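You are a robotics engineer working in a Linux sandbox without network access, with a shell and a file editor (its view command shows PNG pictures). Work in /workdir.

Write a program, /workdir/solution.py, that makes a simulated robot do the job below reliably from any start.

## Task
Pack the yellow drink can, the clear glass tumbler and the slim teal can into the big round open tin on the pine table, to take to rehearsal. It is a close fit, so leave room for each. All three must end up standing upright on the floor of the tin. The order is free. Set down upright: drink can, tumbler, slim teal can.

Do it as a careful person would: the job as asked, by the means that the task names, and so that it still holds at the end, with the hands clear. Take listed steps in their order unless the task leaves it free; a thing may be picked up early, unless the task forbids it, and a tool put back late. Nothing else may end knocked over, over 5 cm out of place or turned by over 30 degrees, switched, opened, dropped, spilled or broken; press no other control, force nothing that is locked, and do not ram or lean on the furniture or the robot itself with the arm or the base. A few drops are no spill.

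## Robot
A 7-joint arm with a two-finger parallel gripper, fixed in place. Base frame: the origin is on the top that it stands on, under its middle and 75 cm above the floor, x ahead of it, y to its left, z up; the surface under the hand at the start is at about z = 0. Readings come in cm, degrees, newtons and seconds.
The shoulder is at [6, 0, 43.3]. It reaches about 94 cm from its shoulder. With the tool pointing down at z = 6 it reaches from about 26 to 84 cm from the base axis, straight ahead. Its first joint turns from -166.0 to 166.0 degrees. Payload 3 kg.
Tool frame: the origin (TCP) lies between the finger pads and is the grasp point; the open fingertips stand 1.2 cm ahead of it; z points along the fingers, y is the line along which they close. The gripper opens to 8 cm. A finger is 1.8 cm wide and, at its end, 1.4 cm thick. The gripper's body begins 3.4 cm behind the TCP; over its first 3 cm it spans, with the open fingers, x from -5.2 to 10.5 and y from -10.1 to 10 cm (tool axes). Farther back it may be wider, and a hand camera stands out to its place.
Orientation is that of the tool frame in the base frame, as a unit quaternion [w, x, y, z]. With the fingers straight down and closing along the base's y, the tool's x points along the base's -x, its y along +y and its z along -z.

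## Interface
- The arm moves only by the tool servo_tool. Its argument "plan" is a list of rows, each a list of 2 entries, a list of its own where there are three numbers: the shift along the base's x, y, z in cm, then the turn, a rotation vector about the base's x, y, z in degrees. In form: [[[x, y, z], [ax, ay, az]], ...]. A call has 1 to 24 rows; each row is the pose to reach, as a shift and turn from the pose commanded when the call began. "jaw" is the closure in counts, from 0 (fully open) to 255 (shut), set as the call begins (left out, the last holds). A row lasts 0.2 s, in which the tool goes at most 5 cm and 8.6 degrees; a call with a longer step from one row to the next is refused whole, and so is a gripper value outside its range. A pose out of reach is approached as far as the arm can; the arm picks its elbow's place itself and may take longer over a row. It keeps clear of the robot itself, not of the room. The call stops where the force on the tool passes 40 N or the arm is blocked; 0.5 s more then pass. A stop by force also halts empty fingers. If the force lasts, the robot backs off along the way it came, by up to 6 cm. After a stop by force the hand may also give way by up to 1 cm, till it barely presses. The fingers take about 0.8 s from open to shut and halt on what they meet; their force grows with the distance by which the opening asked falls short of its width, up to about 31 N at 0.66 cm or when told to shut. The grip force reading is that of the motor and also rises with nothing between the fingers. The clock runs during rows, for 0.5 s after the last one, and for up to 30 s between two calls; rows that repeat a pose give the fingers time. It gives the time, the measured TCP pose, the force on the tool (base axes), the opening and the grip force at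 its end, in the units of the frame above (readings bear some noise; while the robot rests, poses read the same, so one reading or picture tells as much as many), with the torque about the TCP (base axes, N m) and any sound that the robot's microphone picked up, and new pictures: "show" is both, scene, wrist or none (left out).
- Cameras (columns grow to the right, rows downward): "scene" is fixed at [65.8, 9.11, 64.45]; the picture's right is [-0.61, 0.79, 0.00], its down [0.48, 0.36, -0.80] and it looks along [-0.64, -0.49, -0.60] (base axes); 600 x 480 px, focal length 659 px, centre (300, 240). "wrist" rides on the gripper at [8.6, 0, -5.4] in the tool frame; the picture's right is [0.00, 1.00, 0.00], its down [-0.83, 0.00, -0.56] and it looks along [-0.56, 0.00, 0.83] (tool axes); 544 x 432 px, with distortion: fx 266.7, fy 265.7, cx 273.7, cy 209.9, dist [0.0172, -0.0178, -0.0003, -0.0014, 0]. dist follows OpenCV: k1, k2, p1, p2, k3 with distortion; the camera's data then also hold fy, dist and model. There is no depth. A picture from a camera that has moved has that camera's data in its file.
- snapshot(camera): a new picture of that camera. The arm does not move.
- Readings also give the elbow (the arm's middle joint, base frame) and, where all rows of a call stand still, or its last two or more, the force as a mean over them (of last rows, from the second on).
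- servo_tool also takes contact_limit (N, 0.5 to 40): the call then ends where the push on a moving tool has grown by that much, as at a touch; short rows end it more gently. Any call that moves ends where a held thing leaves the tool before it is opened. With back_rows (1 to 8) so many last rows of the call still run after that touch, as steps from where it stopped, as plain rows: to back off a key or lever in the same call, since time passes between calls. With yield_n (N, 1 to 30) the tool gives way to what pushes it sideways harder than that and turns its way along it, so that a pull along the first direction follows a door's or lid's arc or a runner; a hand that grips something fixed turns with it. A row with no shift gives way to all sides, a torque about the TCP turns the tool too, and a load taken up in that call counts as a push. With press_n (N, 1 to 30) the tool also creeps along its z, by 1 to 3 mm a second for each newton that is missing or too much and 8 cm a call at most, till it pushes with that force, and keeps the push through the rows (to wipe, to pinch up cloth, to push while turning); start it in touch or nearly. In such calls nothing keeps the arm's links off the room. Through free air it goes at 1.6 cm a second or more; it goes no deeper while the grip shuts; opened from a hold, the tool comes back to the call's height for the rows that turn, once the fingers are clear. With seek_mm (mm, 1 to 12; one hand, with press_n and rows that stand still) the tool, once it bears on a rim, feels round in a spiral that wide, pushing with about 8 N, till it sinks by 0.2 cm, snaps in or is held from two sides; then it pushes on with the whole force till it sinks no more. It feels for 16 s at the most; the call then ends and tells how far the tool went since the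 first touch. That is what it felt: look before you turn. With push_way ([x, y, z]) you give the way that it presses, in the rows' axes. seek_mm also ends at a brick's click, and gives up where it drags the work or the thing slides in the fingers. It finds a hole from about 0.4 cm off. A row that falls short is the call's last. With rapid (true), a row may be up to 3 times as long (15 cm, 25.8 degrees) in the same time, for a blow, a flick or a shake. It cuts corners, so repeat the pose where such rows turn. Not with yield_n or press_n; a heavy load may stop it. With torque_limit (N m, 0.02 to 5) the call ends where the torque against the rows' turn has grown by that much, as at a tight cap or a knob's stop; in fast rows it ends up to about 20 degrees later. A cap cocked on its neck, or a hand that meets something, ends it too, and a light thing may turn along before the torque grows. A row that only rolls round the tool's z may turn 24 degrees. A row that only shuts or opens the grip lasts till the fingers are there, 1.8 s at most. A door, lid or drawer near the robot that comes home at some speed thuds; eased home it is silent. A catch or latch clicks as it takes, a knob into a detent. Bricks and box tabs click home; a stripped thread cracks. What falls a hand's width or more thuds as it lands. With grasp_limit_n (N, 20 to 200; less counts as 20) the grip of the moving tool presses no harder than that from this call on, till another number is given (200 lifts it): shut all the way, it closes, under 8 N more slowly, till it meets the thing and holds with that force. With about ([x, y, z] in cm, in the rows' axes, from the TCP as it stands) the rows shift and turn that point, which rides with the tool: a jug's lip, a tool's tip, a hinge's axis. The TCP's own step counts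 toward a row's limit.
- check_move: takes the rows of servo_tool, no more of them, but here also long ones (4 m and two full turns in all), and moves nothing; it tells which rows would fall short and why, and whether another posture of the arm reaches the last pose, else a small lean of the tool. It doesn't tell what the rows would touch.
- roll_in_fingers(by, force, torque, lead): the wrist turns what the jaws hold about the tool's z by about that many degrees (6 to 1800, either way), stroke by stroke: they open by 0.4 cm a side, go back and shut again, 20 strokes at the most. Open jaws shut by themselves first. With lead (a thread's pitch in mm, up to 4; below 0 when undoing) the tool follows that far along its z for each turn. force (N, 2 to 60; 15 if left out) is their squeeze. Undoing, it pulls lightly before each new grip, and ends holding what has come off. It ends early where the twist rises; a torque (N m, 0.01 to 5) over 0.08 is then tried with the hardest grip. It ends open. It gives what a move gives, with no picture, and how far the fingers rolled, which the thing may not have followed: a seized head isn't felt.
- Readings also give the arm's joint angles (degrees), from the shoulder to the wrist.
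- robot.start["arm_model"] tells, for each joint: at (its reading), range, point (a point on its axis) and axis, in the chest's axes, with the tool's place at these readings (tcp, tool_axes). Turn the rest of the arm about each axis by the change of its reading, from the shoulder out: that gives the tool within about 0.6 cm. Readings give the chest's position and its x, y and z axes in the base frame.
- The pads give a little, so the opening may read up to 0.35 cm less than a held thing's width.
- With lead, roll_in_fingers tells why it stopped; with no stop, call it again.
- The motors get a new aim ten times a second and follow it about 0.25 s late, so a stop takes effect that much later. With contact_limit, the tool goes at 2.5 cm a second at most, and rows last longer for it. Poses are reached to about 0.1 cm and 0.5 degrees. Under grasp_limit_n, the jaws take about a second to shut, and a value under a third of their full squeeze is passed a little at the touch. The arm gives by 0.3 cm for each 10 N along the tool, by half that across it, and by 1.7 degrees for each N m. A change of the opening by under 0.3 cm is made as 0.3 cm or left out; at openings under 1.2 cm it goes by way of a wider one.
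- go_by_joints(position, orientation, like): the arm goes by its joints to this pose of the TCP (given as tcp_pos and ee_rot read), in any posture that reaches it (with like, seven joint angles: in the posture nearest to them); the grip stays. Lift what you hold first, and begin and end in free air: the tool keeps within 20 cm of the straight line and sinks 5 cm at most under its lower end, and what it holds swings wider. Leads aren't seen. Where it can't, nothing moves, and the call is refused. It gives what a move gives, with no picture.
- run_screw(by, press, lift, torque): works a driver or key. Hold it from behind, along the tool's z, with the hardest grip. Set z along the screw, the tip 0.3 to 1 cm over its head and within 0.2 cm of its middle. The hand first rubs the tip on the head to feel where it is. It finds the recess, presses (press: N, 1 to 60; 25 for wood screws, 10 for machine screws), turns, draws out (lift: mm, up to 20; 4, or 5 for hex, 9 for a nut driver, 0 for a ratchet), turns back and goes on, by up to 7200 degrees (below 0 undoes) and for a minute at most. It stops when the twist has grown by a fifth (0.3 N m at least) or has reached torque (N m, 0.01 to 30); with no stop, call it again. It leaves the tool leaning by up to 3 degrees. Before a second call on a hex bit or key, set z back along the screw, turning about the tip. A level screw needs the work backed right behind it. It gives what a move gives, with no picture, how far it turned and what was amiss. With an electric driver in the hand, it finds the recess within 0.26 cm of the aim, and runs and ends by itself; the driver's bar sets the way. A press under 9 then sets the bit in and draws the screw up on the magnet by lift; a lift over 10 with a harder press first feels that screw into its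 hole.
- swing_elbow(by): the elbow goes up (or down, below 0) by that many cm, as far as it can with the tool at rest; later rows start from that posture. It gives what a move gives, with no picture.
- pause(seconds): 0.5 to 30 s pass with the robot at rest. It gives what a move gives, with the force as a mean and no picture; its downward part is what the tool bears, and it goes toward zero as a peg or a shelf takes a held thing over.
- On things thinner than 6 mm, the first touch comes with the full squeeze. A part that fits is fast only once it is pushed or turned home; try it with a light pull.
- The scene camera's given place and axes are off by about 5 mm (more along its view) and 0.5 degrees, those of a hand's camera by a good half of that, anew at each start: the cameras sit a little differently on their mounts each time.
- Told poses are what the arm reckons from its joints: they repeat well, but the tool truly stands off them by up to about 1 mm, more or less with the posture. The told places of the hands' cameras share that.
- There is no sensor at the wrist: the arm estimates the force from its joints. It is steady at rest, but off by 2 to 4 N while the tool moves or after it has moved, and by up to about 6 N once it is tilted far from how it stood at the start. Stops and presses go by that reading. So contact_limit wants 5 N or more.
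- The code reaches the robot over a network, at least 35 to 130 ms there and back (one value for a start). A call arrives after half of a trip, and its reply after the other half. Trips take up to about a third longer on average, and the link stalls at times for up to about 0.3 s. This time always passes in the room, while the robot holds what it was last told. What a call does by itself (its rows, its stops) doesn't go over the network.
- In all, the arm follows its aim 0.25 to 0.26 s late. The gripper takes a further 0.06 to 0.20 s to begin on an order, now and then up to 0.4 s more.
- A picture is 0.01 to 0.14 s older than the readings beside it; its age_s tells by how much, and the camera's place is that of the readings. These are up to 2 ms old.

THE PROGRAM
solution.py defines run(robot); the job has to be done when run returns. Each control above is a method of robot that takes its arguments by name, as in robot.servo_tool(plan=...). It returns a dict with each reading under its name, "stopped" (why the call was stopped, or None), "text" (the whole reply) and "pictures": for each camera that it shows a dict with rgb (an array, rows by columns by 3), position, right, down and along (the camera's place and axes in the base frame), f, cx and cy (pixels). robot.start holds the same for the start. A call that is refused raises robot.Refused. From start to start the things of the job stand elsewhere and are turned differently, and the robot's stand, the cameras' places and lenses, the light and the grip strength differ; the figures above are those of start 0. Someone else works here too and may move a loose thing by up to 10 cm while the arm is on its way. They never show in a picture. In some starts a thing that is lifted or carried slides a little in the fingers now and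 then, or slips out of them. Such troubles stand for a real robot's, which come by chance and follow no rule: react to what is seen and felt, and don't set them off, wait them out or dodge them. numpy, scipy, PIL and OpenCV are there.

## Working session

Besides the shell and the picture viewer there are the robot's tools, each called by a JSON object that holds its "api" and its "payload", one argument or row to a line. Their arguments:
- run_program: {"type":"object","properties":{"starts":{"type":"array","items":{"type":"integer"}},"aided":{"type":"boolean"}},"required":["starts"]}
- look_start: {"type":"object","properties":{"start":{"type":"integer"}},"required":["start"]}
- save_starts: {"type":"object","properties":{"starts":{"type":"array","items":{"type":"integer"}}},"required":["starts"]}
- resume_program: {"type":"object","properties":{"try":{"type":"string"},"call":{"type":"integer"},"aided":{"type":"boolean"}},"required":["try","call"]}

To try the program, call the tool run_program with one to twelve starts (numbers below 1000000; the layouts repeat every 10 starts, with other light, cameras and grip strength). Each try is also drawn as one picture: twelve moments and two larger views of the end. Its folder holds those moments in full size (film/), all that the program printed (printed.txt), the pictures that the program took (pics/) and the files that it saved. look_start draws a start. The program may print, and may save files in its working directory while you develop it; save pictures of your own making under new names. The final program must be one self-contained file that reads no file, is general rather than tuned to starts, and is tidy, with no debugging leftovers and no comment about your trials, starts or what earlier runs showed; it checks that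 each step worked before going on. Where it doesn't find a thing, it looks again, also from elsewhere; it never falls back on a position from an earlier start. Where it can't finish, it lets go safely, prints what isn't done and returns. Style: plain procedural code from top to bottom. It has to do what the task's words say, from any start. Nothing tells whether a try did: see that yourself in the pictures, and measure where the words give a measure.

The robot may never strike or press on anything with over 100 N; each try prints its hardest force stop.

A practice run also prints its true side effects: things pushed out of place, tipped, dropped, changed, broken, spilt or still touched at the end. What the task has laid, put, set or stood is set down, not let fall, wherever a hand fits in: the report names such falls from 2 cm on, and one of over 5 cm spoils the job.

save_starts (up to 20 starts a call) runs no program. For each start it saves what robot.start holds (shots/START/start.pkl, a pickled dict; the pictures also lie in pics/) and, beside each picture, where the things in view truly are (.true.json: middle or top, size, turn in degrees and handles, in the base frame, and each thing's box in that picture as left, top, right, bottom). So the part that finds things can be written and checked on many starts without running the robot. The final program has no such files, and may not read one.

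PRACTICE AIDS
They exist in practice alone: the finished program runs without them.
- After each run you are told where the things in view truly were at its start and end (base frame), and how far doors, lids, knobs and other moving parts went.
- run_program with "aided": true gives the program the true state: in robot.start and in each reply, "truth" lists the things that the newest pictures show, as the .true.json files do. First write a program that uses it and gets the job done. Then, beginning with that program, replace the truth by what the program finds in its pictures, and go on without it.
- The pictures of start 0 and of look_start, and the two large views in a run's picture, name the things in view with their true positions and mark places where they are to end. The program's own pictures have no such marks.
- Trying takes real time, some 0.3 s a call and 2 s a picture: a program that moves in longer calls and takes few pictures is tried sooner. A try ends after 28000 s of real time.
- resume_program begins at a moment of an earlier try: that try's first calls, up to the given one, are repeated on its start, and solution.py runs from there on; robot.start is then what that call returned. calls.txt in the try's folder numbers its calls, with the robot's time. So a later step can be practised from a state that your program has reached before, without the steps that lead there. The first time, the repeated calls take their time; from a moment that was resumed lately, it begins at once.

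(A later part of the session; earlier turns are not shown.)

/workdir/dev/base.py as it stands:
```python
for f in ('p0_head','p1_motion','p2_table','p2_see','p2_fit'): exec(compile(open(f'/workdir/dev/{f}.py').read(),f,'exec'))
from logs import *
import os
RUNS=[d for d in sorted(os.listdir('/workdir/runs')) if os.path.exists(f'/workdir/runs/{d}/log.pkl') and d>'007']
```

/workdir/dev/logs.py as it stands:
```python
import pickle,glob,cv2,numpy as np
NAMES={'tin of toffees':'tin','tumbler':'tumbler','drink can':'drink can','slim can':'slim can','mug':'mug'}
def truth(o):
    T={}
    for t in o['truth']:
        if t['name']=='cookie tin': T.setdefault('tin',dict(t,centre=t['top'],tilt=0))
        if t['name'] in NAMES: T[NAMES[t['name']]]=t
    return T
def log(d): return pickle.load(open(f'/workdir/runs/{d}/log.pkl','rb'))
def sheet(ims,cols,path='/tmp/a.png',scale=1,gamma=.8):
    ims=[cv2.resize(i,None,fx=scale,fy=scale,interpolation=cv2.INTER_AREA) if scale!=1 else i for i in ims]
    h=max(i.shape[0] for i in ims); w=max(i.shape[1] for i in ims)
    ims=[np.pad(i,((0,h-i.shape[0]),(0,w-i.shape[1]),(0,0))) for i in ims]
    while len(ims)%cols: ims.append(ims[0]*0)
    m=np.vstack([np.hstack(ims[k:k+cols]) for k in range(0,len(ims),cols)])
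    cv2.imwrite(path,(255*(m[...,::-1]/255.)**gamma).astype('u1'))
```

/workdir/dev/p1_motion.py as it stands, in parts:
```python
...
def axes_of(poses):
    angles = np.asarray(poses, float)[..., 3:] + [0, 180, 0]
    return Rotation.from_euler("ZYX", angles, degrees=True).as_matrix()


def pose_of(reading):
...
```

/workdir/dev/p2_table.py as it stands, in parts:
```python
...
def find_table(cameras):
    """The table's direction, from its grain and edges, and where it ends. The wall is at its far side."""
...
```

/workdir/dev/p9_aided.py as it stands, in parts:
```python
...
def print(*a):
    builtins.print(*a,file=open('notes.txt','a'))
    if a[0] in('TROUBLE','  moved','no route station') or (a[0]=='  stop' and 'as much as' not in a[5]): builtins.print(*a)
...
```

```bash
cd /workdir/dev && cat > k1.py <<'E'
exec(open('base.py').read())
np.set_printoptions(suppress=True,linewidth=200)
def fk(model,chest,q):
    R=np.eye(3); t=np.zeros(3); P=[];A=[]
    for p,a,q0,qi in zip(np.array(model['point']),np.array(model['axis']),model['at'],q):
        P.append(R@p+t); A.append(R@a)
        r=Rotation.from_rotvec(a/np.linalg.norm(a)*(qi-q0),degrees=True).as_matrix()
        t=R@(p-r@p)+t; R=R@r
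    return np.array(P)+chest,np.array(A),R@model['tcp']+t+chest,R@np.array(model['tool_axes']).T
def jac(model,chest,q):
    P,A,t,R=fk(model,chest,q)
    return np.vstack([np.cross(A,t-P).T/100,A.T]),t,R
if __name__=='__main__':
  for d in ('008_start13','008_start0','008_start3','007_start9'):
    L=log(d); s=L[0][1]; m=s['arm_model']; c=np.array(s['chest position']); q0=np.array(s['joint angles'])
    print(d)
    for t,o in L:
        q=np.array(o['joint angles']); J,tcp,R=jac(m,c,q)
        n=np.linalg.svd(J)[2][-1]; n*=np.sign(n[0])
        print('%-16s'%t,(tcp-o['tcp_pos']).round(1),np.abs(R-axes_of(pose_of(o))).max().round(3),q.round(),n.round(2),(n@(q-q0)).round(1))
E
python3 k1.py
```

```text
008_start13
start            [0. 0. 0.] 0.001 [ 50.  -0.   0. 139.  -0.  41.  51.] [ 0.71 -0.   -0.71  0.   -0.   -0.    0.  ] 0.0
survey0          [ 0.  0. -0.] 0.002 [ 41.  -8.  -9. 140.  -8.  82.  -8.] [ 0.71 -0.01 -0.7  -0.   -0.07  0.01  0.08] -3.4
survey1          [0. 0. 0.] 0.002 [ 44.   3.  -4. 130. -37.  55. -61.] [ 0.7   0.   -0.71  0.    0.04 -0.02 -0.03] -0.7
survey2          [0.  0.1 0. ] 0.002 [ 43.  30.  -9.  92.   2.  74. -12.] [ 0.58  0.05 -0.7  -0.    0.34  0.01 -0.22] 18.5
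survey3          [ 0.   0.  -0.1] 0.001 [ 39.   6. -16. 124.  28.  69.  43.] [ 0.69  0.02 -0.71 -0.01  0.08  0.04 -0.06] 8.0
hover tumbler    [ 0.  0. -0.] 0.001 [ 41.  13.  -3. 162.  30.   7. -50.] [ 0.56  0.02 -0.42 -0.05  0.57  0.07 -0.42] 52.8
grip tumbler     [0. 0. 0.] 0.001 [ 26.  28.  12. 157.  36.  -4. -58.] [ 0.13  0.01  0.03 -0.09  0.77  0.05 -0.62] 89.0
lift tumbler     [ 0. -0. -0.] 0.003 [ 45. -11. -14. 166.   1.  26. -28.] [ 0.61 -0.03 -0.69  0.   -0.31 -0.    0.22] -10.2
over tumbler     [ 0.  0. -0.] 0.001 [ 33.  14. -23. 137.  14.  28.  58.] [ 0.66  0.07 -0.63 -0.01  0.33  0.04 -0.23] 6.8
low tumbler      [ 0.  0. -0.] 0.001 [ 24.  35. -10. 131.  32.  12.  44.] [ 0.42  0.06 -0.34 -0.07  0.67  0.13 -0.49] 15.6
after tumbler    [-0.  0. -0.] 0.001 [ 35.  16. -24. 136.  17.  27.  56.] [ 0.64  0.08 -0.6  -0.02  0.39  0.05 -0.27] 10.7
hover drink can  [-0. -0.  0.] 0.002 [ 32.   8.  -5. 163.   1.  55.  -0.] [ 0.72  0.01 -0.67 -0.    0.13  0.   -0.1 ] -4.4
grip drink can   [-0. -0. -0.] 0.002 [ 35.  22.  -6. 160.   4.  44.  -4.] [ 0.68  0.03 -0.53 -0.01  0.4   0.02 -0.3 ] 11.3
lift drink can   [ 0.1  0.1 -0. ] 0.003 [ 34. -11.  -7. 161.  -1.  76.   1.] [ 0.68 -0.02 -0.71 -0.   -0.12  0.    0.12] -11.2
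over drink can   [-0. -0. -0.] 0.002 [  96.  -41. -100.  148. -143.   24.  -78.] [ 0.18  0.53 -0.04 -0.11 -0.28 -0.31  0.7 ] -54.7
low drink can    [ 0.  0. -0.] 0.002 [ 111.  -58. -121.  144. -163.   36.  -74.] [ 0.38  0.52 -0.13 -0.05 -0.16 -0.17  0.71] -54.9
after drink can  [ 0.   0.1 -0. ] 0.002 [  94.  -38.  -96.  149. -142.   22.  -77.] [ 0.14  0.52 -0.02 -0.11 -0.3  -0.31  0.71] -55.0
hover slim can   [-0. -0. -0.] 0.003 [ 144.  -40. -114.  143.  -68.   40.   26.] [ 0.34  0.53 -0.32  0.06  0.47 -0.47 -0.24] 23.1
grip slim can    [-0.   0.1  0. ] 0.002 [ 151.  -49. -124.  139.  -81.   40.   33.] [ 0.43  0.49 -0.39  0.03  0.38 -0.52 -0.1 ] 39.4
lift slim can    [-0. -0. -0.] 0.001 [126. -40. -92. 146. -57.  50.  20.] [ 0.    0.62 -0.04  0.07  0.53 -0.47 -0.32] -44.7
over slim can    [-0.  0. -0.] 0.0 [118. -53. -98. 131. -65.  62. -53.] [ 0.09  0.63 -0.22  0.05  0.48 -0.51 -0.22] -24.1
low slim can     [ 0.  -0.  -0.1] 0.001 [ 129.  -61. -117.  128.  -79.   52.  -47.] [ 0.31  0.55 -0.35  0.03  0.42 -0.53 -0.1 ] 1.9
after slim can   [ 0.  -0.1 -0. ] 0.001 [117. -47. -98. 132. -58.  58. -56.] [ 0.1   0.62 -0.22  0.06  0.51 -0.47 -0.28] -9.1
008_start0
start            [ 0.  -0.   0.1] 0.002 [-67. -17.  -1. 155.  -0.  42. -67.] [ 0.64 -0.   -0.67 -0.   -0.3   0.    0.22] 0.0
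survey0          [-0. -0.  0.] 0.001 [-72.  -7.  11. 139.  -8.  82. -13.] [ 0.71  0.02 -0.7  -0.   -0.07  0.01  0.07] -6.6
survey1          [-0.1 -0.   0. ] 0.002 [-66.   4.  12. 130. -39.  55. -63.] [ 0.7  -0.01 -0.71  0.01  0.05 -0.03 -0.03] -11.2
survey2          [0. 0. 0.] 0.001 [-65.  31.  10.  90.  -8.  75.  -8.] [ 0.57 -0.05 -0.71  0.01  0.35 -0.04 -0.22] -26.5
survey3          [ 0. -0.  0.] 0.001 [-72.   8.   2. 122.  26.  70.  42.] [ 0.69 -0.   -0.71 -0.01  0.09  0.04 -0.07] -9.4
hover tumbler    [-0.1 -0.1  0. ] 0.001 [-54.  22.   8. 145. -27.  14.   7.] [ 0.55 -0.04 -0.45  0.05  0.56 -0.09 -0.41] -42.1
hover tumbler    [-0.1  0.   0. ] 0.002 [-50.  20.  10. 149. -33.  12.  11.] [ 0.55 -0.05 -0.45  0.06  0.56 -0.11 -0.41] -45.4
grip tumbler     [-0.1 -0.   0. ] 0.002 [-40.  31.  -1. 144. -40.   4.  19.] [ 0.37 -0.02 -0.24  0.09  0.7  -0.12 -0.54] -61.7
lift tumbler     [-0.  -0.   0.1] 0.001 [-56.   1.  22. 153.  -8.  26.  -8.] [ 0.71 -0.   -0.7   0.    0.02 -0.   -0.02] -9.5
over tumbler     [-0.  0.  0.] 0.001 [-92.  -8.   2. 162.  -5.  28.  50.] [ 0.66  0.   -0.71 -0.   -0.2   0.01  0.14] -1.0
low tumbler      [-0.1 -0.1  0.1] 0.002 [-89.  24.  -5. 156. -19.   2.  61.] [ 0.26 -0.01 -0.08  0.05  0.76 -0.04 -0.58] -92.9
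after tumbler    [-0.1  0.  -0. ] 0.001 [-94.  -5.   3. 162.  -6.  25.  50.] [ 0.68  0.   -0.71 -0.   -0.14  0.01  0.1 ] -9.2
hover drink can  [-0.  0.  0.] 0.001 [-75.   6.   6. 165.   5.  50.   2.] [ 0.72 -0.01 -0.68 -0.    0.1   0.01 -0.08] -15.9
grip drink can   [-0.  -0.1  0. ] 0.002 [-80.  21.   9. 161.   0.  39.   5.] [ 0.67 -0.04 -0.52 -0.    0.43  0.   -0.31] -37.6
lift drink can   [-0.  0.  0.] 0.002 [-81. -14.  13. 163.   7.  72.   1.] [ 0.67  0.03 -0.71  0.   -0.15 -0.02  0.15] -10.1
over drink can   [-0.  -0.   0.1] 0.001 [-78.  -3.  12. 153. -43.  59. -33.] [ 0.7   0.01 -0.71 -0.   -0.04  0.03  0.03] -13.5
low drink can    [-0.  0. -0.] 0.002 [-80.  24.  10. 146. -62.  49. -11.] [ 0.68 -0.05 -0.64  0.03  0.22 -0.22 -0.13] -40.6
after drink can  [-0. -0.  0.] 0.002 [-79.  -0.  12. 153. -45.  57. -30.] [ 0.71  0.   -0.71 -0.   -0.01  0.    0.  ] -16.8
hover slim can   [-0. -0.  0.] 0.001 [-81.  26.  14. 128. -13.  27. -11.] [ 0.57 -0.06 -0.53  0.02  0.51 -0.06 -0.36] -44.7
grip slim can    [-0. -0.  0.] 0.001 [-78.  34.  10. 126. -16.  21.  -9.] [ 0.48 -0.06 -0.41  0.03  0.63 -0.07 -0.45] -47.7
lift slim can    [-0.  -0.   0.1] 0.002 [-84.  15.  18. 129.  -7.  37. -15.] [ 0.66 -0.06 -0.66  0.01  0.29 -0.02 -0.21] -37.4
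over slim can    [-0.1 -0.1  0.1] 0.003 [-92.  -5.   3. 156.   1.  30.  10.] [ 0.69  0.   -0.71  0.   -0.13 -0.    0.1 ] -12.4
low slim can     [-0.  -0.1  0.1] 0.002 [-94.  20.   3. 153.  -6.   7.  15.] [ 0.42 -0.01 -0.26  0.01  0.7  -0.02 -0.52] -58.9
after slim can   [-0.1 -0.   0. ] 0.001 [-95.  -5.   6. 156.   2.  29.   9.] [ 0.68  0.01 -0.71  0.   -0.14 -0.    0.1 ] -16.6
008_start3
start            [ 0.  -0.   0.1] 0.001 [ -5. -21.   0. 160.   0.  41.  -5.] [ 0.61  0.   -0.66  0.   -0.36 -0.    0.26] 0.0
survey0          [-0. -0. -0.] 0.002 [ 14.  -9.  19. 141.  -4.  82. -10.] [ 0.71  0.04 -0.7  -0.   -0.09  0.01  0.09] 1.5
survey1          [-0. -0.  0.] 0.001 [ 18.   4.  23. 130. -38.  58. -58.] [ 0.7  -0.02 -0.71  0.01  0.05 -0.03 -0.03] -0.9
survey2          [0.  0.1 0. ] 0.001 [ 21.  30.  17.  92. -10.  74.  -2.] [ 0.57 -0.09 -0.7   0.01  0.35 -0.05 -0.22] -7.6
survey3          [ 0.1 -0.   0. ] 0.001 [ 13.   5.  10. 126.  27.  67.  46.] [ 0.7  -0.01 -0.71 -0.01  0.06  0.03 -0.05] 5.6
hover tumbler    [ 0. -0.  0.] 0.001 [ 19.  13.  12. 164.   2.   5. -30.] [ 0.44 -0.02 -0.26 -0.01  0.7   0.01 -0.5 ] 20.9
grip tumbler     [0.  0.  0.1] 0.002 [ 24.  28.   7. 159.   0.  -5. -29.] [ 0.02 -0.    0.16 -0.    0.78  0.   -0.61] 16.4
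lift tumbler     [0.1 0.  0.1] 0.002 [ 13. -11.  22. 166.  16.  27. -39.] [ 0.62  0.04 -0.69  0.02 -0.31 -0.04  0.21] -15.0
over tumbler     [0. 0. 0.] 0.001 [  2.  13.   8. 136.  -1.  28.  68.] [ 0.67 -0.02 -0.64  0.    0.3  -0.   -0.22] -17.1
low tumbler      [0.  0.1 0. ] 0.002 [  6.  35.   4. 132.  -4.  11.  71.] [ 0.36 -0.02 -0.25  0.01  0.72 -0.02 -0.54] -41.7
after tumbler    [ 0.  0. -0.] 0.001 [  5.  15.   6. 136.  -1.  26.  69.] [ 0.65 -0.02 -0.61  0.    0.36 -0.   -0.26] -17.2
hover drink can  [ 0. -0.  0.] 0.001 [  1.   9.  24. 163.  -5.  55.   4.] [ 0.72 -0.05 -0.66  0.    0.15 -0.01 -0.12] -14.8
grip drink can   [-0. -0.  0.] 0.002 [  1.  24.  20. 159. -15.  46.  11.] [ 0.67 -0.1  -0.51  0.02  0.42 -0.07 -0.31] -22.1
lift drink can   [ 0. -0.  0.] 0.001 [  1. -13.  27. 161.   5.  76.  -5.] [ 0.67  0.07 -0.71  0.   -0.14 -0.01  0.14] -15.7
over drink can   [0. 0. 0.] 0.001 [ -10.    4.   17.  144. -154.   14.  -21.] [ 0.71 -0.01 -0.69 -0.01 -0.06 -0.02  0.1 ] -7.4
low drink can    [0.1 0.  0. ] 0.001 [ -12.   28.   19.  140. -162.   35.  -17.] [ 0.69 -0.11 -0.58 -0.03 -0.09 -0.1   0.4 ] -10.0
after drink can  [-0. -0. -0.] 0.0 [ -12.    6.   20.  144. -154.   17.  -21.] [ 0.71 -0.02 -0.69 -0.02 -0.08 -0.03  0.15] -8.4
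hover slim can   [0.1 0.  0.1] 0.001 [  7.  16.  28. 148. -23.  19.  -3.] [ 0.6  -0.1  -0.52  0.04  0.48 -0.08 -0.35] -21.3
grip slim can    [ 0.  -0.1 -0. ] 0.002 [ 17.  27.  16. 145. -35.  12.   6.] [ 0.48 -0.08 -0.37  0.07  0.63 -0.13 -0.46] -23.3
lift slim can    [0. 0. 0.] 0.001 [  0.  -1.  39. 150.   1.  31. -21.] [ 0.71  0.01 -0.71  0.   -0.02 -0.    0.01] -23.6
over slim can    [ 0.  0. -0.] 0.001 [ -5.   8.  22. 138.  -5.  34.  74.] [ 0.69 -0.04 -0.68  0.    0.19 -0.01 -0.14] -27.7
low slim can     [-0.   0.1  0. ] 0.001 [  0.  28.  14. 136. -21.  18.  85.] [ 0.5  -0.07 -0.42  0.04  0.61 -0.09 -0.44] -58.1
after slim can   [0.  0.1 0. ] 0.001 [ -5.   9.  23. 138.  -6.  34.  75.] [ 0.69 -0.04 -0.68  0.    0.2  -0.01 -0.14] -29.2
007_start9
start            [-0.  0.  0.] 0.002 [  0. -61.   0. 155.   1. 125.   1.] [ 0.67 -0.   -0.48  0.   -0.06 -0.01  0.57] 0.0
survey0          [ 0.  0. -0.] 0.001 [-22.  -8. -39. 139. -14.  82.  -8.] [ 0.7  -0.08 -0.69 -0.01 -0.1   0.03  0.1 ] 6.6
survey1          [ 0.  0. -0.] 0.002 [-18.   5. -35. 130. -36.  53. -66.] [ 0.7   0.04 -0.71  0.01  0.08 -0.04 -0.05] 17.9
survey2          [ 0.1  0.  -0. ] 0.002 [-29.  36. -36.  89.  16.  76. -24.] [ 0.5   0.21 -0.67 -0.02  0.43  0.09 -0.26] 40.0
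survey3          [-0.  0.  0.] 0.001 [-24.  13. -48. 120.  34.  75.  35.] [ 0.64  0.17 -0.7  -0.02  0.19  0.11 -0.14] 27.8
hover tumbler    [0. 0. 0.] 0.002 [-19.  19. -20. 154.  21.   8. -28.] [ 0.44  0.07 -0.29 -0.05  0.68  0.06 -0.5 ] 23.8
hover tumbler    [ 0. -0.  0.] 0.002 [ -7.  27. -24. 139.  23.  19.  -1.] [ 0.5   0.12 -0.41 -0.04  0.6   0.1  -0.43] 21.4
grip tumbler     [ 0. -0.  0.] 0.002 [-15.  36. -16. 134.  29.  13.  -5.] [ 0.41  0.08 -0.3  -0.06  0.68  0.12 -0.5 ] 17.4
lift tumbler     [ 0. -0. -0.] 0.001 [  2.  11. -37. 141.   7.  32.  10.] [ 0.67  0.1  -0.64 -0.01  0.29  0.02 -0.21] 29.7
over tumbler     [-0. -0.  0.] 0.001 [-20.  -8. -66. 158. -25.  27.   5.] [ 0.58 -0.16 -0.65 -0.03 -0.37  0.08  0.26] 25.4
low tumbler      [-0.  0. -0.] 0.002 [-56.  28. -13. 150.  48.   4. -50.] [ 0.4   0.07 -0.28 -0.1   0.68  0.15 -0.52] 28.9
after tumbler    [ 0. -0.  0.] 0.001 [ -9.  -3. -75. 158. -16.  22.  -2.] [ 0.63 -0.1  -0.69 -0.01 -0.27  0.03  0.19] 40.6
hover drink can  [ 0. -0.  0.] 0.002 [-21.  17. -63. 165.  20.  57. -16.] [ 0.59  0.36 -0.4  -0.03  0.46  0.14 -0.37] 46.0
grip drink can   [ 0. -0.  0.] 0.002 [-36.  33. -41. 160.  38.  52. -28.] [ 0.59  0.3  -0.39 -0.05  0.47  0.26 -0.35] 31.3
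lift drink can   [-0. -0.  0.] 0.001 [-34. -27. -65. 163. -19.  80.  20.] [ 0.46 -0.42 -0.57 -0.03 -0.36  0.15  0.38] 13.9
over drink can   [ 0. -0.  0.] 0.001 [ -6. -10. -55. 158. -74.  58. -35.] [ 0.68 -0.17 -0.68 -0.01 -0.11  0.18  0.05] 19.2
low drink can    [ 0.1 -0.1  0.1] 0.003 [-10.  35. -48. 150. -72.  22. -17.] [ 0.54  0.32 -0.46  0.06  0.43 -0.39 -0.23] 60.6
after drink can  [-0.1 -0.  -0. ] 0.003 [ -2.  -6. -60. 158. -75.  54. -33.] [ 0.69 -0.13 -0.69 -0.01 -0.08  0.13  0.04] 28.8
hover slim can   [-0. -0.  0.] 0.001 [-18.  29. -29. 128.  28.  29. -39.] [ 0.54  0.15 -0.51 -0.04  0.53  0.13 -0.36] 35.8
grip slim can    [ 0. -0.  0.] 0.001 [-24.  37. -22. 124.  34.  24. -44.] [ 0.49  0.13 -0.45 -0.06  0.6   0.17 -0.4 ] 33.5
lift slim can    [ 0. -0.  0.] 0.002 [-14.  18. -35. 129.  17.  38. -32.] [ 0.63  0.14 -0.62 -0.02  0.36  0.06 -0.25] 33.2
over slim can    [-0.  0.  0.] 0.001 [-24.   1. -54. 149.   1.  31. -21.] [ 0.71  0.01 -0.71 -0.    0.02  0.   -0.02] 21.8
low slim can     [-0. -0.  0.] 0.001 [-42.  27. -28. 143.  46.  18. -54.] [ 0.53  0.15 -0.46 -0.07  0.54  0.19 -0.38] 29.2
after slim can   [-0.  0.  0.] 0.001 [-21.   1. -57. 148.   3.  31. -22.] [ 0.71  0.02 -0.7  -0.    0.05  0.   -0.04] 27.6
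```

```bash
cd /workdir/dev && cat > k2.py <<'E'
__name__='x'
exec(open('k1.py').read())
def sim(m,c,q,a,b,W=np.ones(7),n=16,rest=None,k=0):
    q=q.copy()
    for s in np.linspace(0,1,n+1)[1:]:
        p=a+(b-a)*s
        for it in range(2):
            J,t,R=jac(m,c,q)
            e=np.r_[(p[:3]-t)/100,Rotation.from_matrix(axes_of(p)@R.T).as_rotvec()]
            Jp=(J*W).T@np.linalg.inv((J*W)@J.T+1e-5*np.eye(6))
            q+=np.degrees(Jp@e)
            if it==0 and k: q+=(np.eye(7)-Jp@J)@(rest-q)*k
    return q
for d in ('008_start13','008_start0','008_start3','007_start9'):
    L=log(d); s=L[0][1]; m=s['arm_model']; c=np.array(s['chest position']); q0=np.array(s['joint angles'])
    print(d)
    for (t0,o0),(t,o) in zip(L,L[1:]):
        if t.split()[0].rstrip('0123') not in('survey','grip','lift','low','after'): continue
        qa=np.array(o0['joint angles']);qb=np.array(o['joint angles'])
        q=sim(m,c,qa,pose_of(o0),pose_of(o)); 
        J,_,_=jac(m,c,qb); n=np.linalg.svd(J)[2][-1]; n*=np.sign(n[0])
        print('%-16s'%t,qb.round(),(qb-q).round(), 'along null %.1f'%(n@(qb-q)), 'pull to start %.1f'%(n@(q0-qb)))
E
python3 k2.py
```

```text
008_start13
survey0          [ 41.  -8.  -9. 140.  -8.  82.  -8.] [-2.  0.  2.  0.  0. -0. -0.] along null -2.3 pull to start 3.4
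survey1          [ 44.   3.  -4. 130. -37.  55. -61.] [-2. -0.  2. -0.  0. -0. -0.] along null -2.2 pull to start 0.7
survey2          [ 43.  30.  -9.  92.   2.  74. -12.] [ 2.  0. -2. -0.  1. -0. -1.] along null 3.0 pull to start -18.5
survey3          [ 39.   6. -16. 124.  28.  69.  43.] [-2.  0.  2. -0. -0. -0.  0.] along null -2.4 pull to start -8.0
grip tumbler     [ 26.  28.  12. 157.  36.  -4. -58.] [-0. -0. -0.  0. -1. -0.  1.] along null -1.9 pull to start -89.0
lift tumbler     [ 45. -11. -14. 166.   1.  26. -28.] [ 1. -0. -1.  0. -0.  0.  0.] along null 1.7 pull to start 10.2
low tumbler      [ 24.  35. -10. 131.  32.  12.  44.] [ 1.  0. -1. -0.  2.  0. -1.] along null 3.0 pull to start -15.6
after tumbler    [ 35.  16. -24. 136.  17.  27.  56.] [-0. -0.  0.  0. -0.  0.  0.] along null -0.5 pull to start -10.7
grip drink can   [ 35.  22.  -6. 160.   4.  44.  -4.] [ 3.  0. -2. -0.  2.  0. -1.] along null 4.4 pull to start -11.3
lift drink can   [ 34. -11.  -7. 161.  -1.  76.   1.] [-1.  0.  1. -0.  0. -0. -0.] along null -1.4 pull to start 11.2
low drink can    [ 111.  -58. -121.  144. -163.   36.  -74.] [ 0.  0. -0. -0.  0. -0.  0.] along null 0.2 pull to start 54.9
after drink can  [  94.  -38.  -96.  149. -142.   22.  -77.] [ 0.  0. -0. -0. -0. -0.  1.] along null 0.9 pull to start 55.0
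grip slim can    [ 151.  -49. -124.  139.  -81.   40.   33.] [-2. -3.  2. -0. -2.  3.  1.] along null -5.5 pull to start -39.4
lift slim can    [126. -40. -92. 146. -57.  50.  20.] [-0. -0. -0.  0. -0.  0.  0.] along null -0.2 pull to start 44.7
low slim can     [ 129.  -61. -117.  128.  -79.   52.  -47.] [ 0.  0. -0. -0.  0. -0. -0.] along null 0.4 pull to start -1.9
after slim can   [117. -47. -98. 132. -58.  58. -56.] [ 1.  6. -2.  1.  5. -5. -2.] along null 9.3 pull to start 9.1
008_start0
survey0          [-72.  -7.  11. 139.  -8.  82. -13.] [ 2.  0. -2. -0. -0.  0.  0.] along null 2.2 pull to start 6.6
survey1          [-66.   4.  12. 130. -39.  55. -63.] [ 2. -0. -2. -0.  0.  0. -0.] along null 3.5 pull to start 11.2
survey2          [-65.  31.  10.  90.  -8.  75.  -8.] [-1.  0.  2.  0. -1.  0.  1.] along null -2.4 pull to start 26.5
survey3          [-72.   8.   2. 122.  26.  70.  42.] [ 0. -0. -0. -0.  0.  0.  0.] along null 0.4 pull to start 9.4
grip tumbler     [-40.  31.  -1. 144. -40.   4.  19.] [ 0. -0. -0.  0.  1. -0. -1.] along null 1.2 pull to start 61.7
lift tumbler     [-56.   1.  22. 153.  -8.  26.  -8.] [ 2. -0. -2.  0.  0.  0. -0.] along null 2.9 pull to start 9.5
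low tumbler      [-89.  24.  -5. 156. -19.   2.  61.] [-1. -0.  0. -0. -2.  0.  1.] along null -2.5 pull to start 92.9
after tumbler    [-94.  -5.   3. 162.  -6.  25.  50.] [ 2.  0. -2. -0. -1.  0.  0.] along null 3.3 pull to start 9.2
grip drink can   [-80.  21.   9. 161.   0.  39.   5.] [-5.  0.  4. -0. -3.  0.  2.] along null -7.3 pull to start 37.6
lift drink can   [-81. -14.  13. 163.   7.  72.   1.] [-0. -0.  1. -0.  0.  0. -0.] along null -0.8 pull to start 10.1
low drink can    [-80.  24.  10. 146. -62.  49. -11.] [-2.  0.  2. -0. -1.  1.  0.] along null -3.3 pull to start 40.6
after drink can  [-79.  -0.  12. 153. -45.  57. -30.] [ 2. -0. -2.  0. -0. -0. -0.] along null 3.2 pull to start 16.8
grip slim can    [-78.  34.  10. 126. -16.  21.  -9.] [ 0. -0. -0.  0.  1. -0. -1.] along null 0.9 pull to start 47.7
lift slim can    [-84.  15.  18. 129.  -7.  37. -15.] [-0. -0.  0.  0.  0. -0. -0.] along null -0.3 pull to start 37.4
low slim can     [-94.  20.   3. 153.  -6.   7.  15.] [-3. -0.  2. -0. -4.  0.  3.] along null -6.2 pull to start 58.9
after slim can   [-95.  -5.   6. 156.   2.  29.   9.] [ 2.  0. -2.  0. -0. -0.  0.] along null 2.8 pull to start 16.6
008_start3
survey0          [ 14.  -9.  19. 141.  -4.  82. -10.] [ 0.  0. -0. -0. -0.  0.  0.] along null 0.3 pull to start -1.5
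survey1          [ 18.   4.  23. 130. -38.  58. -58.] [ 0. -0. -0. -0. -0.  0.  0.] along null 0.1 pull to start 0.9
survey2          [ 21.  30.  17.  92. -10.  74.  -2.] [ 0.  0. -0. -0.  0.  0. -0.] along null 0.3 pull to start 7.6
survey3          [ 13.   5.  10. 126.  27.  67.  46.] [ 0.  0. -0. -0.  0.  0.  0.] along null 0.2 pull to start -5.6
grip tumbler     [ 24.  28.   7. 159.   0.  -5. -29.] [-0. -0.  0.  0. -0.  0.  0.] along null -0.5 pull to start -16.4
lift tumbler     [ 13. -11.  22. 166.  16.  27. -39.] [-1. -0.  2. -0.  1.  0. -1.] along null -2.2 pull to start 15.0
low tumbler      [  6.  35.   4. 132.  -4.  11.  71.] [ 0. -0. -0.  0.  1. -0. -1.] along null 1.5 pull to start 41.7
after tumbler    [  5.  15.   6. 136.  -1.  26.  69.] [ 1.  0. -1. -0.  1. -0. -1.] along null 1.4 pull to start 17.2
grip drink can   [  1.  24.  20. 159. -15.  46.  11.] [-2.  0.  1. -0. -1.  0.  1.] along null -2.6 pull to start 22.1
lift drink can   [  1. -13.  27. 161.   5.  76.  -5.] [ 1.  0. -1. -0. -0.  0.  0.] along null 1.0 pull to start 15.7
low drink can    [ -12.   28.   19.  140. -162.   35.  -17.] [-2.  0.  2.  0.  0.  0. -1.] along null -3.6 pull to start 10.0
after drink can  [ -12.    6.   20.  144. -154.   17.  -21.] [ 0.  0. -0. -0. -0.  0.  0.] along null 0.5 pull to start 8.4
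grip slim can    [ 17.  27.  16. 145. -35.  12.   6.] [ 0. -0. -0.  0.  0.  0. -0.] along null 0.4 pull to start 23.3
lift slim can    [  0.  -1.  39. 150.   1.  31. -21.] [ 1.  0. -1. -0. -0.  0.  0.] along null 1.2 pull to start 23.6
low slim can     [  0.  28.  14. 136. -21.  18.  85.] [-2.  0.  2. -0. -2.  0.  2.] along null -3.7 pull to start 58.1
after slim can   [ -5.   9.  23. 138.  -6.  34.  75.] [ 2. -0. -2. -0.  1. -0. -0.] along null 2.7 pull to start 29.2
007_start9
survey0          [-22.  -8. -39. 139. -14.  82.  -8.] [-7.  1.  6.  0.  1. -0. -1.] along null -9.3 pull to start -6.6
survey1          [-18.   5. -35. 130. -36.  53. -66.] [-1. -0.  1.  0. -0. -0.  0.] along null -0.9 pull to start -17.9
survey2          [-29.  36. -36.  89.  16.  76. -24.] [ 1.  0. -1.  0.  1.  0. -0.] along null 1.5 pull to start -40.0
survey3          [-24.  13. -48. 120.  34.  75.  35.] [-1. -0.  1.  0. -0. -0.  0.] along null -2.0 pull to start -27.8
grip tumbler     [-15.  36. -16. 134.  29.  13.  -5.] [-0. -0.  0.  0. -0. -0.  0.] along null -0.4 pull to start -17.4
lift tumbler     [  2.  11. -37. 141.   7.  32.  10.] [-1. -0.  1. -0. -0.  0.  0.] along null -0.8 pull to start -29.7
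low tumbler      [-56.  28. -13. 150.  48.   4. -50.] [-2. -0.  1.  1. -3. -1.  2.] along null -4.4 pull to start -28.9
after tumbler    [ -9.  -3. -75. 158. -16.  22.  -2.] [ 1. -0. -1. -0. -1.  0.  0.] along null 1.5 pull to start -40.6
grip drink can   [-36.  33. -41. 160.  38.  52. -28.] [-0. -0.  0.  0. -0. -0.  0.] along null -0.4 pull to start -31.3
lift drink can   [-34. -27. -65. 163. -19.  80.  20.] [-0.  0.  0.  0.  0. -0. -0.] along null -0.3 pull to start -13.9
low drink can    [-10.  35. -48. 150. -72.  22. -17.] [ 1.  1. -1.  0.  1. -1. -0.] along null 2.3 pull to start -60.6
after drink can  [ -2.  -6. -60. 158. -75.  54. -33.] [-1.  0.  1. -0.  0. -0. -0.] along null -1.1 pull to start -28.8
grip slim can    [-24.  37. -22. 124.  34.  24. -44.] [-0. -0.  0.  0. -0. -0.  0.] along null -0.6 pull to start -33.5
lift slim can    [-14.  18. -35. 129.  17.  38. -32.] [-1. -0.  1.  0. -1. -0.  0.] along null -1.3 pull to start -33.2
low slim can     [-42.  27. -28. 143.  46.  18. -54.] [ 2.  0. -1. -0.  2.  1. -1.] along null 3.0 pull to start -29.2
after slim can   [-21.   1. -57. 148.   3.  31. -22.] [-2. -0.  2.  0. -0. -0.  0.] along null -2.3 pull to start -27.6
```

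```bash
cd /workdir/dev && cat > k3.py <<'E'
__name__='x'
exec(open('k1.py').read())
for d in RUNS:
    L=log(d); s=L[0][1]
    if 'arm_model' not in s: continue
    m=s['arm_model']; c=np.array(s['chest position'])
    tb=find_table([p for t,o in L[:5] for p in o['pictures'].values()])
    out=[]
    for t,o in L:
        P,A,tcp,R=fk(m,c,np.array(o['joint angles']))
        w=P[4]-SHOULDER; n=np.cross(w,UP); n/=np.linalg.norm(n)
        out.append('%.0f/%.0f'%((P[3]-SHOULDER)@n,(tb['wall']-(P[2:,:2]-SHOULDER[:2])@tb['out']).min()))
    print(d,' '.join(out),{k:round(tb[k]) for k in('wall','front','near','far')})
E
python3 k3.py; python3 -c "
exec(open('base.py').read())
ims=[o['pictures']['wrist']['rgb'] for d in ('008_start0','008_start5','007_start6') for t,o in log(d) if t.startswith('survey')]
sheet(ims,4,scale=.7)"; python3 t4.py | tail -22
```

```text
007_start6 -0/33 2/28 -0/31 -3/26 -1/20 -2/40 -2/41 -2/39 -2/20 -3/20 -3/20 -1/36 -0/36 1/33 0/18 -2/18 -1/18 -0/15 -0/15 -0/15 -3/28 -7/28 -2/28 {'wall': 34, 'front': -21, 'near': -25, 'far': 99}
007_start9 0/22 3/28 -1/31 -6/26 -5/21 -4/41 -6/48 -5/48 -3/45 4/18 -4/18 2/18 -9/24 -13/24 13/19 5/29 -14/29 3/29 -6/37 -6/37 -5/37 -0/17 -7/17 -1/17 {'wall': 41, 'front': -13, 'near': -3, 'far': 104}
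008_start0 0/26 -1/28 0/31 2/26 0/21 2/39 2/40 -0/42 0/41 -0/15 -1/15 -0/15 0/31 2/30 -2/30 -0/24 2/24 -0/24 3/22 3/22 2/22 -0/13 1/13 -0/13 {'wall': 41, 'front': -13, 'near': -10, 'far': 105}
008_start1 0/26 -0/28 0/31 1/26 -0/20 2/35 2/36 2/34 0/23 -1/23 0/23 2/27 2/26 2/27 -0/27 -0/27 -0/27 4/17 3/17 4/17 1/25 1/25 {'wall': 33, 'front': -21, 'near': -12, 'far': 106}
008_start13 0/38 1/28 -0/31 -2/26 -1/21 -0/30 4/30 2/30 -3/8 -3/8 -3/8 -0/30 -1/30 1/29 20/11 23/8 19/11 18/16 19/14 19/16 22/11 22/8 20/13 {'wall': 38, 'front': -16, 'near': -4, 'far': 105}
008_start2 -0/34 0/28 0/31 -1/26 -1/20 0/28 3/28 0/28 -1/9 -1/9 -1/9 2/35 2/35 1/36 0/13 -0/13 -0/12 4/22 4/22 5/22 0/18 -0/18 0/18 {'wall': 38, 'front': -16, 'near': -6, 'far': 90}
008_start20 0/6 -2/28 1/31 5/26 2/20 5/35 4/35 2/39 -2/16 0/16 -1/16 2/30 5/27 -5/31 -1/24 7/24 -0/24 7/22 7/21 6/22 -2/13 3/13 -2/13 {'wall': 41, 'front': -14, 'near': -10, 'far': 105}
008_start25 -0/20 -1/28 0/31 1/26 0/20 3/35 3/35 3/35 -1/19 -1/19 -1/19 4/35 2/36 -2/38 -6/41 -3/26 -1/26 -4/26 5/26 4/27 6/26 -2/24 1/23 -2/24 {'wall': 38, 'front': -17, 'near': -31, 'far': 91}
008_start3 -0/9 -2/29 1/31 3/26 0/20 2/30 2/30 -2/30 1/9 1/9 1/9 2/29 5/26 -3/29 1/14 5/15 1/15 4/31 4/29 -0/33 2/15 3/15 2/15 {'wall': 38, 'front': -16, 'near': -5, 'far': 105}
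008_start4 0/7 -2/28 1/31 3/26 0/20 7/23 5/24 7/23 3/20 3/21 3/21 5/30 5/30 5/30 2/21 2/21 2/21 2/20 1/20 2/20 {'wall': 34, 'front': -22, 'near': -16, 'far': 105}
008_start5 -0/38 2/28 -1/31 -5/26 -3/21 -4/44 -3/44 -4/44 3/20 -2/20 2/20 -1/43 -0/44 1/38 7/27 0/27 9/26 -1/34 -1/34 -1/34 -16/25 -12/25 -15/25 {'wall': 39, 'front': -17, 'near': -32, 'far': 91}
008_start7 0/33 1/28 -0/31 -1/26 -0/20 0/37 -0/39 0/36 -1/27 -1/27 -1/27 1/34 -0/37 -0/33 {'wall': 33, 'front': -22, 'near': -4, 'far': 105}
008_start8 0/18 -1/29 0/32 1/26 0/21 2/29 4/27 4/28 4/28 -0/16 2/16 -0/16 4/31 4/31 4/31 0/13 0/13 0/13 3/19 3/19 2/19 0/18 2/18 -0/18 {'wall': 33, 'front': -21, 'near': -5, 'far': 105}
3 [ 0.13  0.1  -0.39  0.29 -0.24  0.07] [ 0.05 -0.14 -0.51  0.14 -0.15 -0.13] [0.09, 0.33, 0.31, 0.26]
4 [ 0.27  0.05  0.17 -0.05 -0.1   0.05] [-0.08  0.04  0.21 -0.18  0.28  0.13] [0.16, 0.28, 0.18, 0.06]
5 [-0.29 -0.02  0.02  0.11 -0.24 -0.23] [-0.23 -0.18 -0.05 -0.22 -0.41 -0.15] [0.12, 0.2, 0.34, 0.34]
7 [ 0.23 -0.06 -0.32  0.01  0.04 -0.03] [ 0.01 -0.12 -0.42 -0.07  0.24  0.1 ] [0.21, 0.02, 0.15, 0.24]
8 [ 0.21  0.04  0.22 -0.1   0.17  0.02] [-0.02 -0.18  0.18 -0.45  0.51 -0.12] [0.19, 0.03, 0.09, 0.2]
('after', 'drink can') 22 raw 0.27/0.78 cal 0.15/0.42 oracle 0.09/0.43 bias 0.02 score min 0.33 med 0.58 [[0.43, 0.33, 1.0]]
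('after', 'slim can') 10 raw 0.23/0.48 cal 0.14/0.23 oracle 0.09/0.17 bias -0.01 score min 0.37 med 0.57 []
('after', 'tin') 35 raw 0.31/0.62 cal 0.15/0.48 oracle 0.12/0.36 bias 0.00 score min 0.29 med 0.47 [[0.36, 0.38, 0.71]]
('after', 'tumbler') 35 raw 0.30/0.58 cal 0.13/0.36 oracle 0.09/0.23 bias -0.02 score min 0.39 med 0.58 []
('hover', 'drink can') 14 raw 0.34/0.65 cal 0.24/0.45 oracle 0.20/0.43 bias 0.00 score min 0.39 med 0.62 [[0.43, 0.39, 1.0], [0.37, 0.54, 1.0]]
('hover', 'slim can') 12 raw 0.25/0.45 cal 0.19/0.40 oracle 0.11/0.27 bias 0.04 score min 0.60 med 0.62 []
('hover', 'tumbler') 16 raw 0.29/0.58 cal 0.21/0.49 oracle 0.15/0.35 bias 0.03 score min 0.39 med 0.65 []
('low', 'drink can') 7 raw 0.33/0.58 cal 0.26/0.45 oracle 0.16/0.30 bias 0.06 score min 0.41 med 0.73 []
('low', 'tin') 20 raw 0.35/1.14 cal 0.35/0.96 oracle 0.31/1.05 bias -0.05 score min 0.20 med 0.39 [[0.69, 0.39, 0.41], [0.41, 0.43, 0.57], [0.47, 0.35, 0.45], [0.85, 0.3, 0.6], [1.05, 0.2, 0.44], [0.38, 0.53, 0.42], [0.41, 0.44, 0.53], [0.45, 0.21, 0.45]]
('low', 'tumbler') 14 raw 0.32/0.66 cal 0.23/0.55 oracle 0.13/0.31 bias 0.08 score min 0.47 med 0.67 []
('over', 'drink can') 7 raw 0.28/0.52 cal 0.14/0.20 oracle 0.05/0.11 bias 0.02 score min 0.55 med 0.61 []
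('over', 'tin') 35 raw 0.32/0.57 cal 0.19/0.58 oracle 0.15/0.39 bias -0.04 score min 0.39 med 0.57 [[0.39, 0.55, 0.56]]
('over', 'tumbler') 15 raw 0.31/0.56 cal 0.14/0.26 oracle 0.08/0.23 bias -0.00 score min 0.48 med 0.62 []
('survey', 'drink can') 24 raw 0.38/0.97 cal 0.18/0.44 oracle 0.12/0.35 bias 0.00 score min 0.41 med 0.61 [[0.35, 0.54, 1.0]]
('survey', 'slim can') 27 raw 0.35/0.74 cal 0.23/0.48 oracle 0.17/0.56 bias -0.06 score min 0.32 med 0.46 [[0.37, 0.47, 1.0], [0.39, 0.41, 1.0], [0.39, 0.36, 1.0], [0.56, 0.37, 1.0], [0.36, 0.36, 1.0]]
('survey', 'tin') 35 raw 0.39/0.62 cal 0.12/0.42 oracle 0.12/0.48 bias -0.00 score min 0.42 med 0.62 [[0.37, 0.78, 0.72], [0.37, 0.44, 0.81], [0.48, 0.42, 0.92], [0.37, 0.53, 0.8]]
('survey', 'tumbler') 28 raw 0.38/0.82 cal 0.10/0.33 oracle 0.08/0.26 bias 0.02 score min 0.41 med 0.60 []
```

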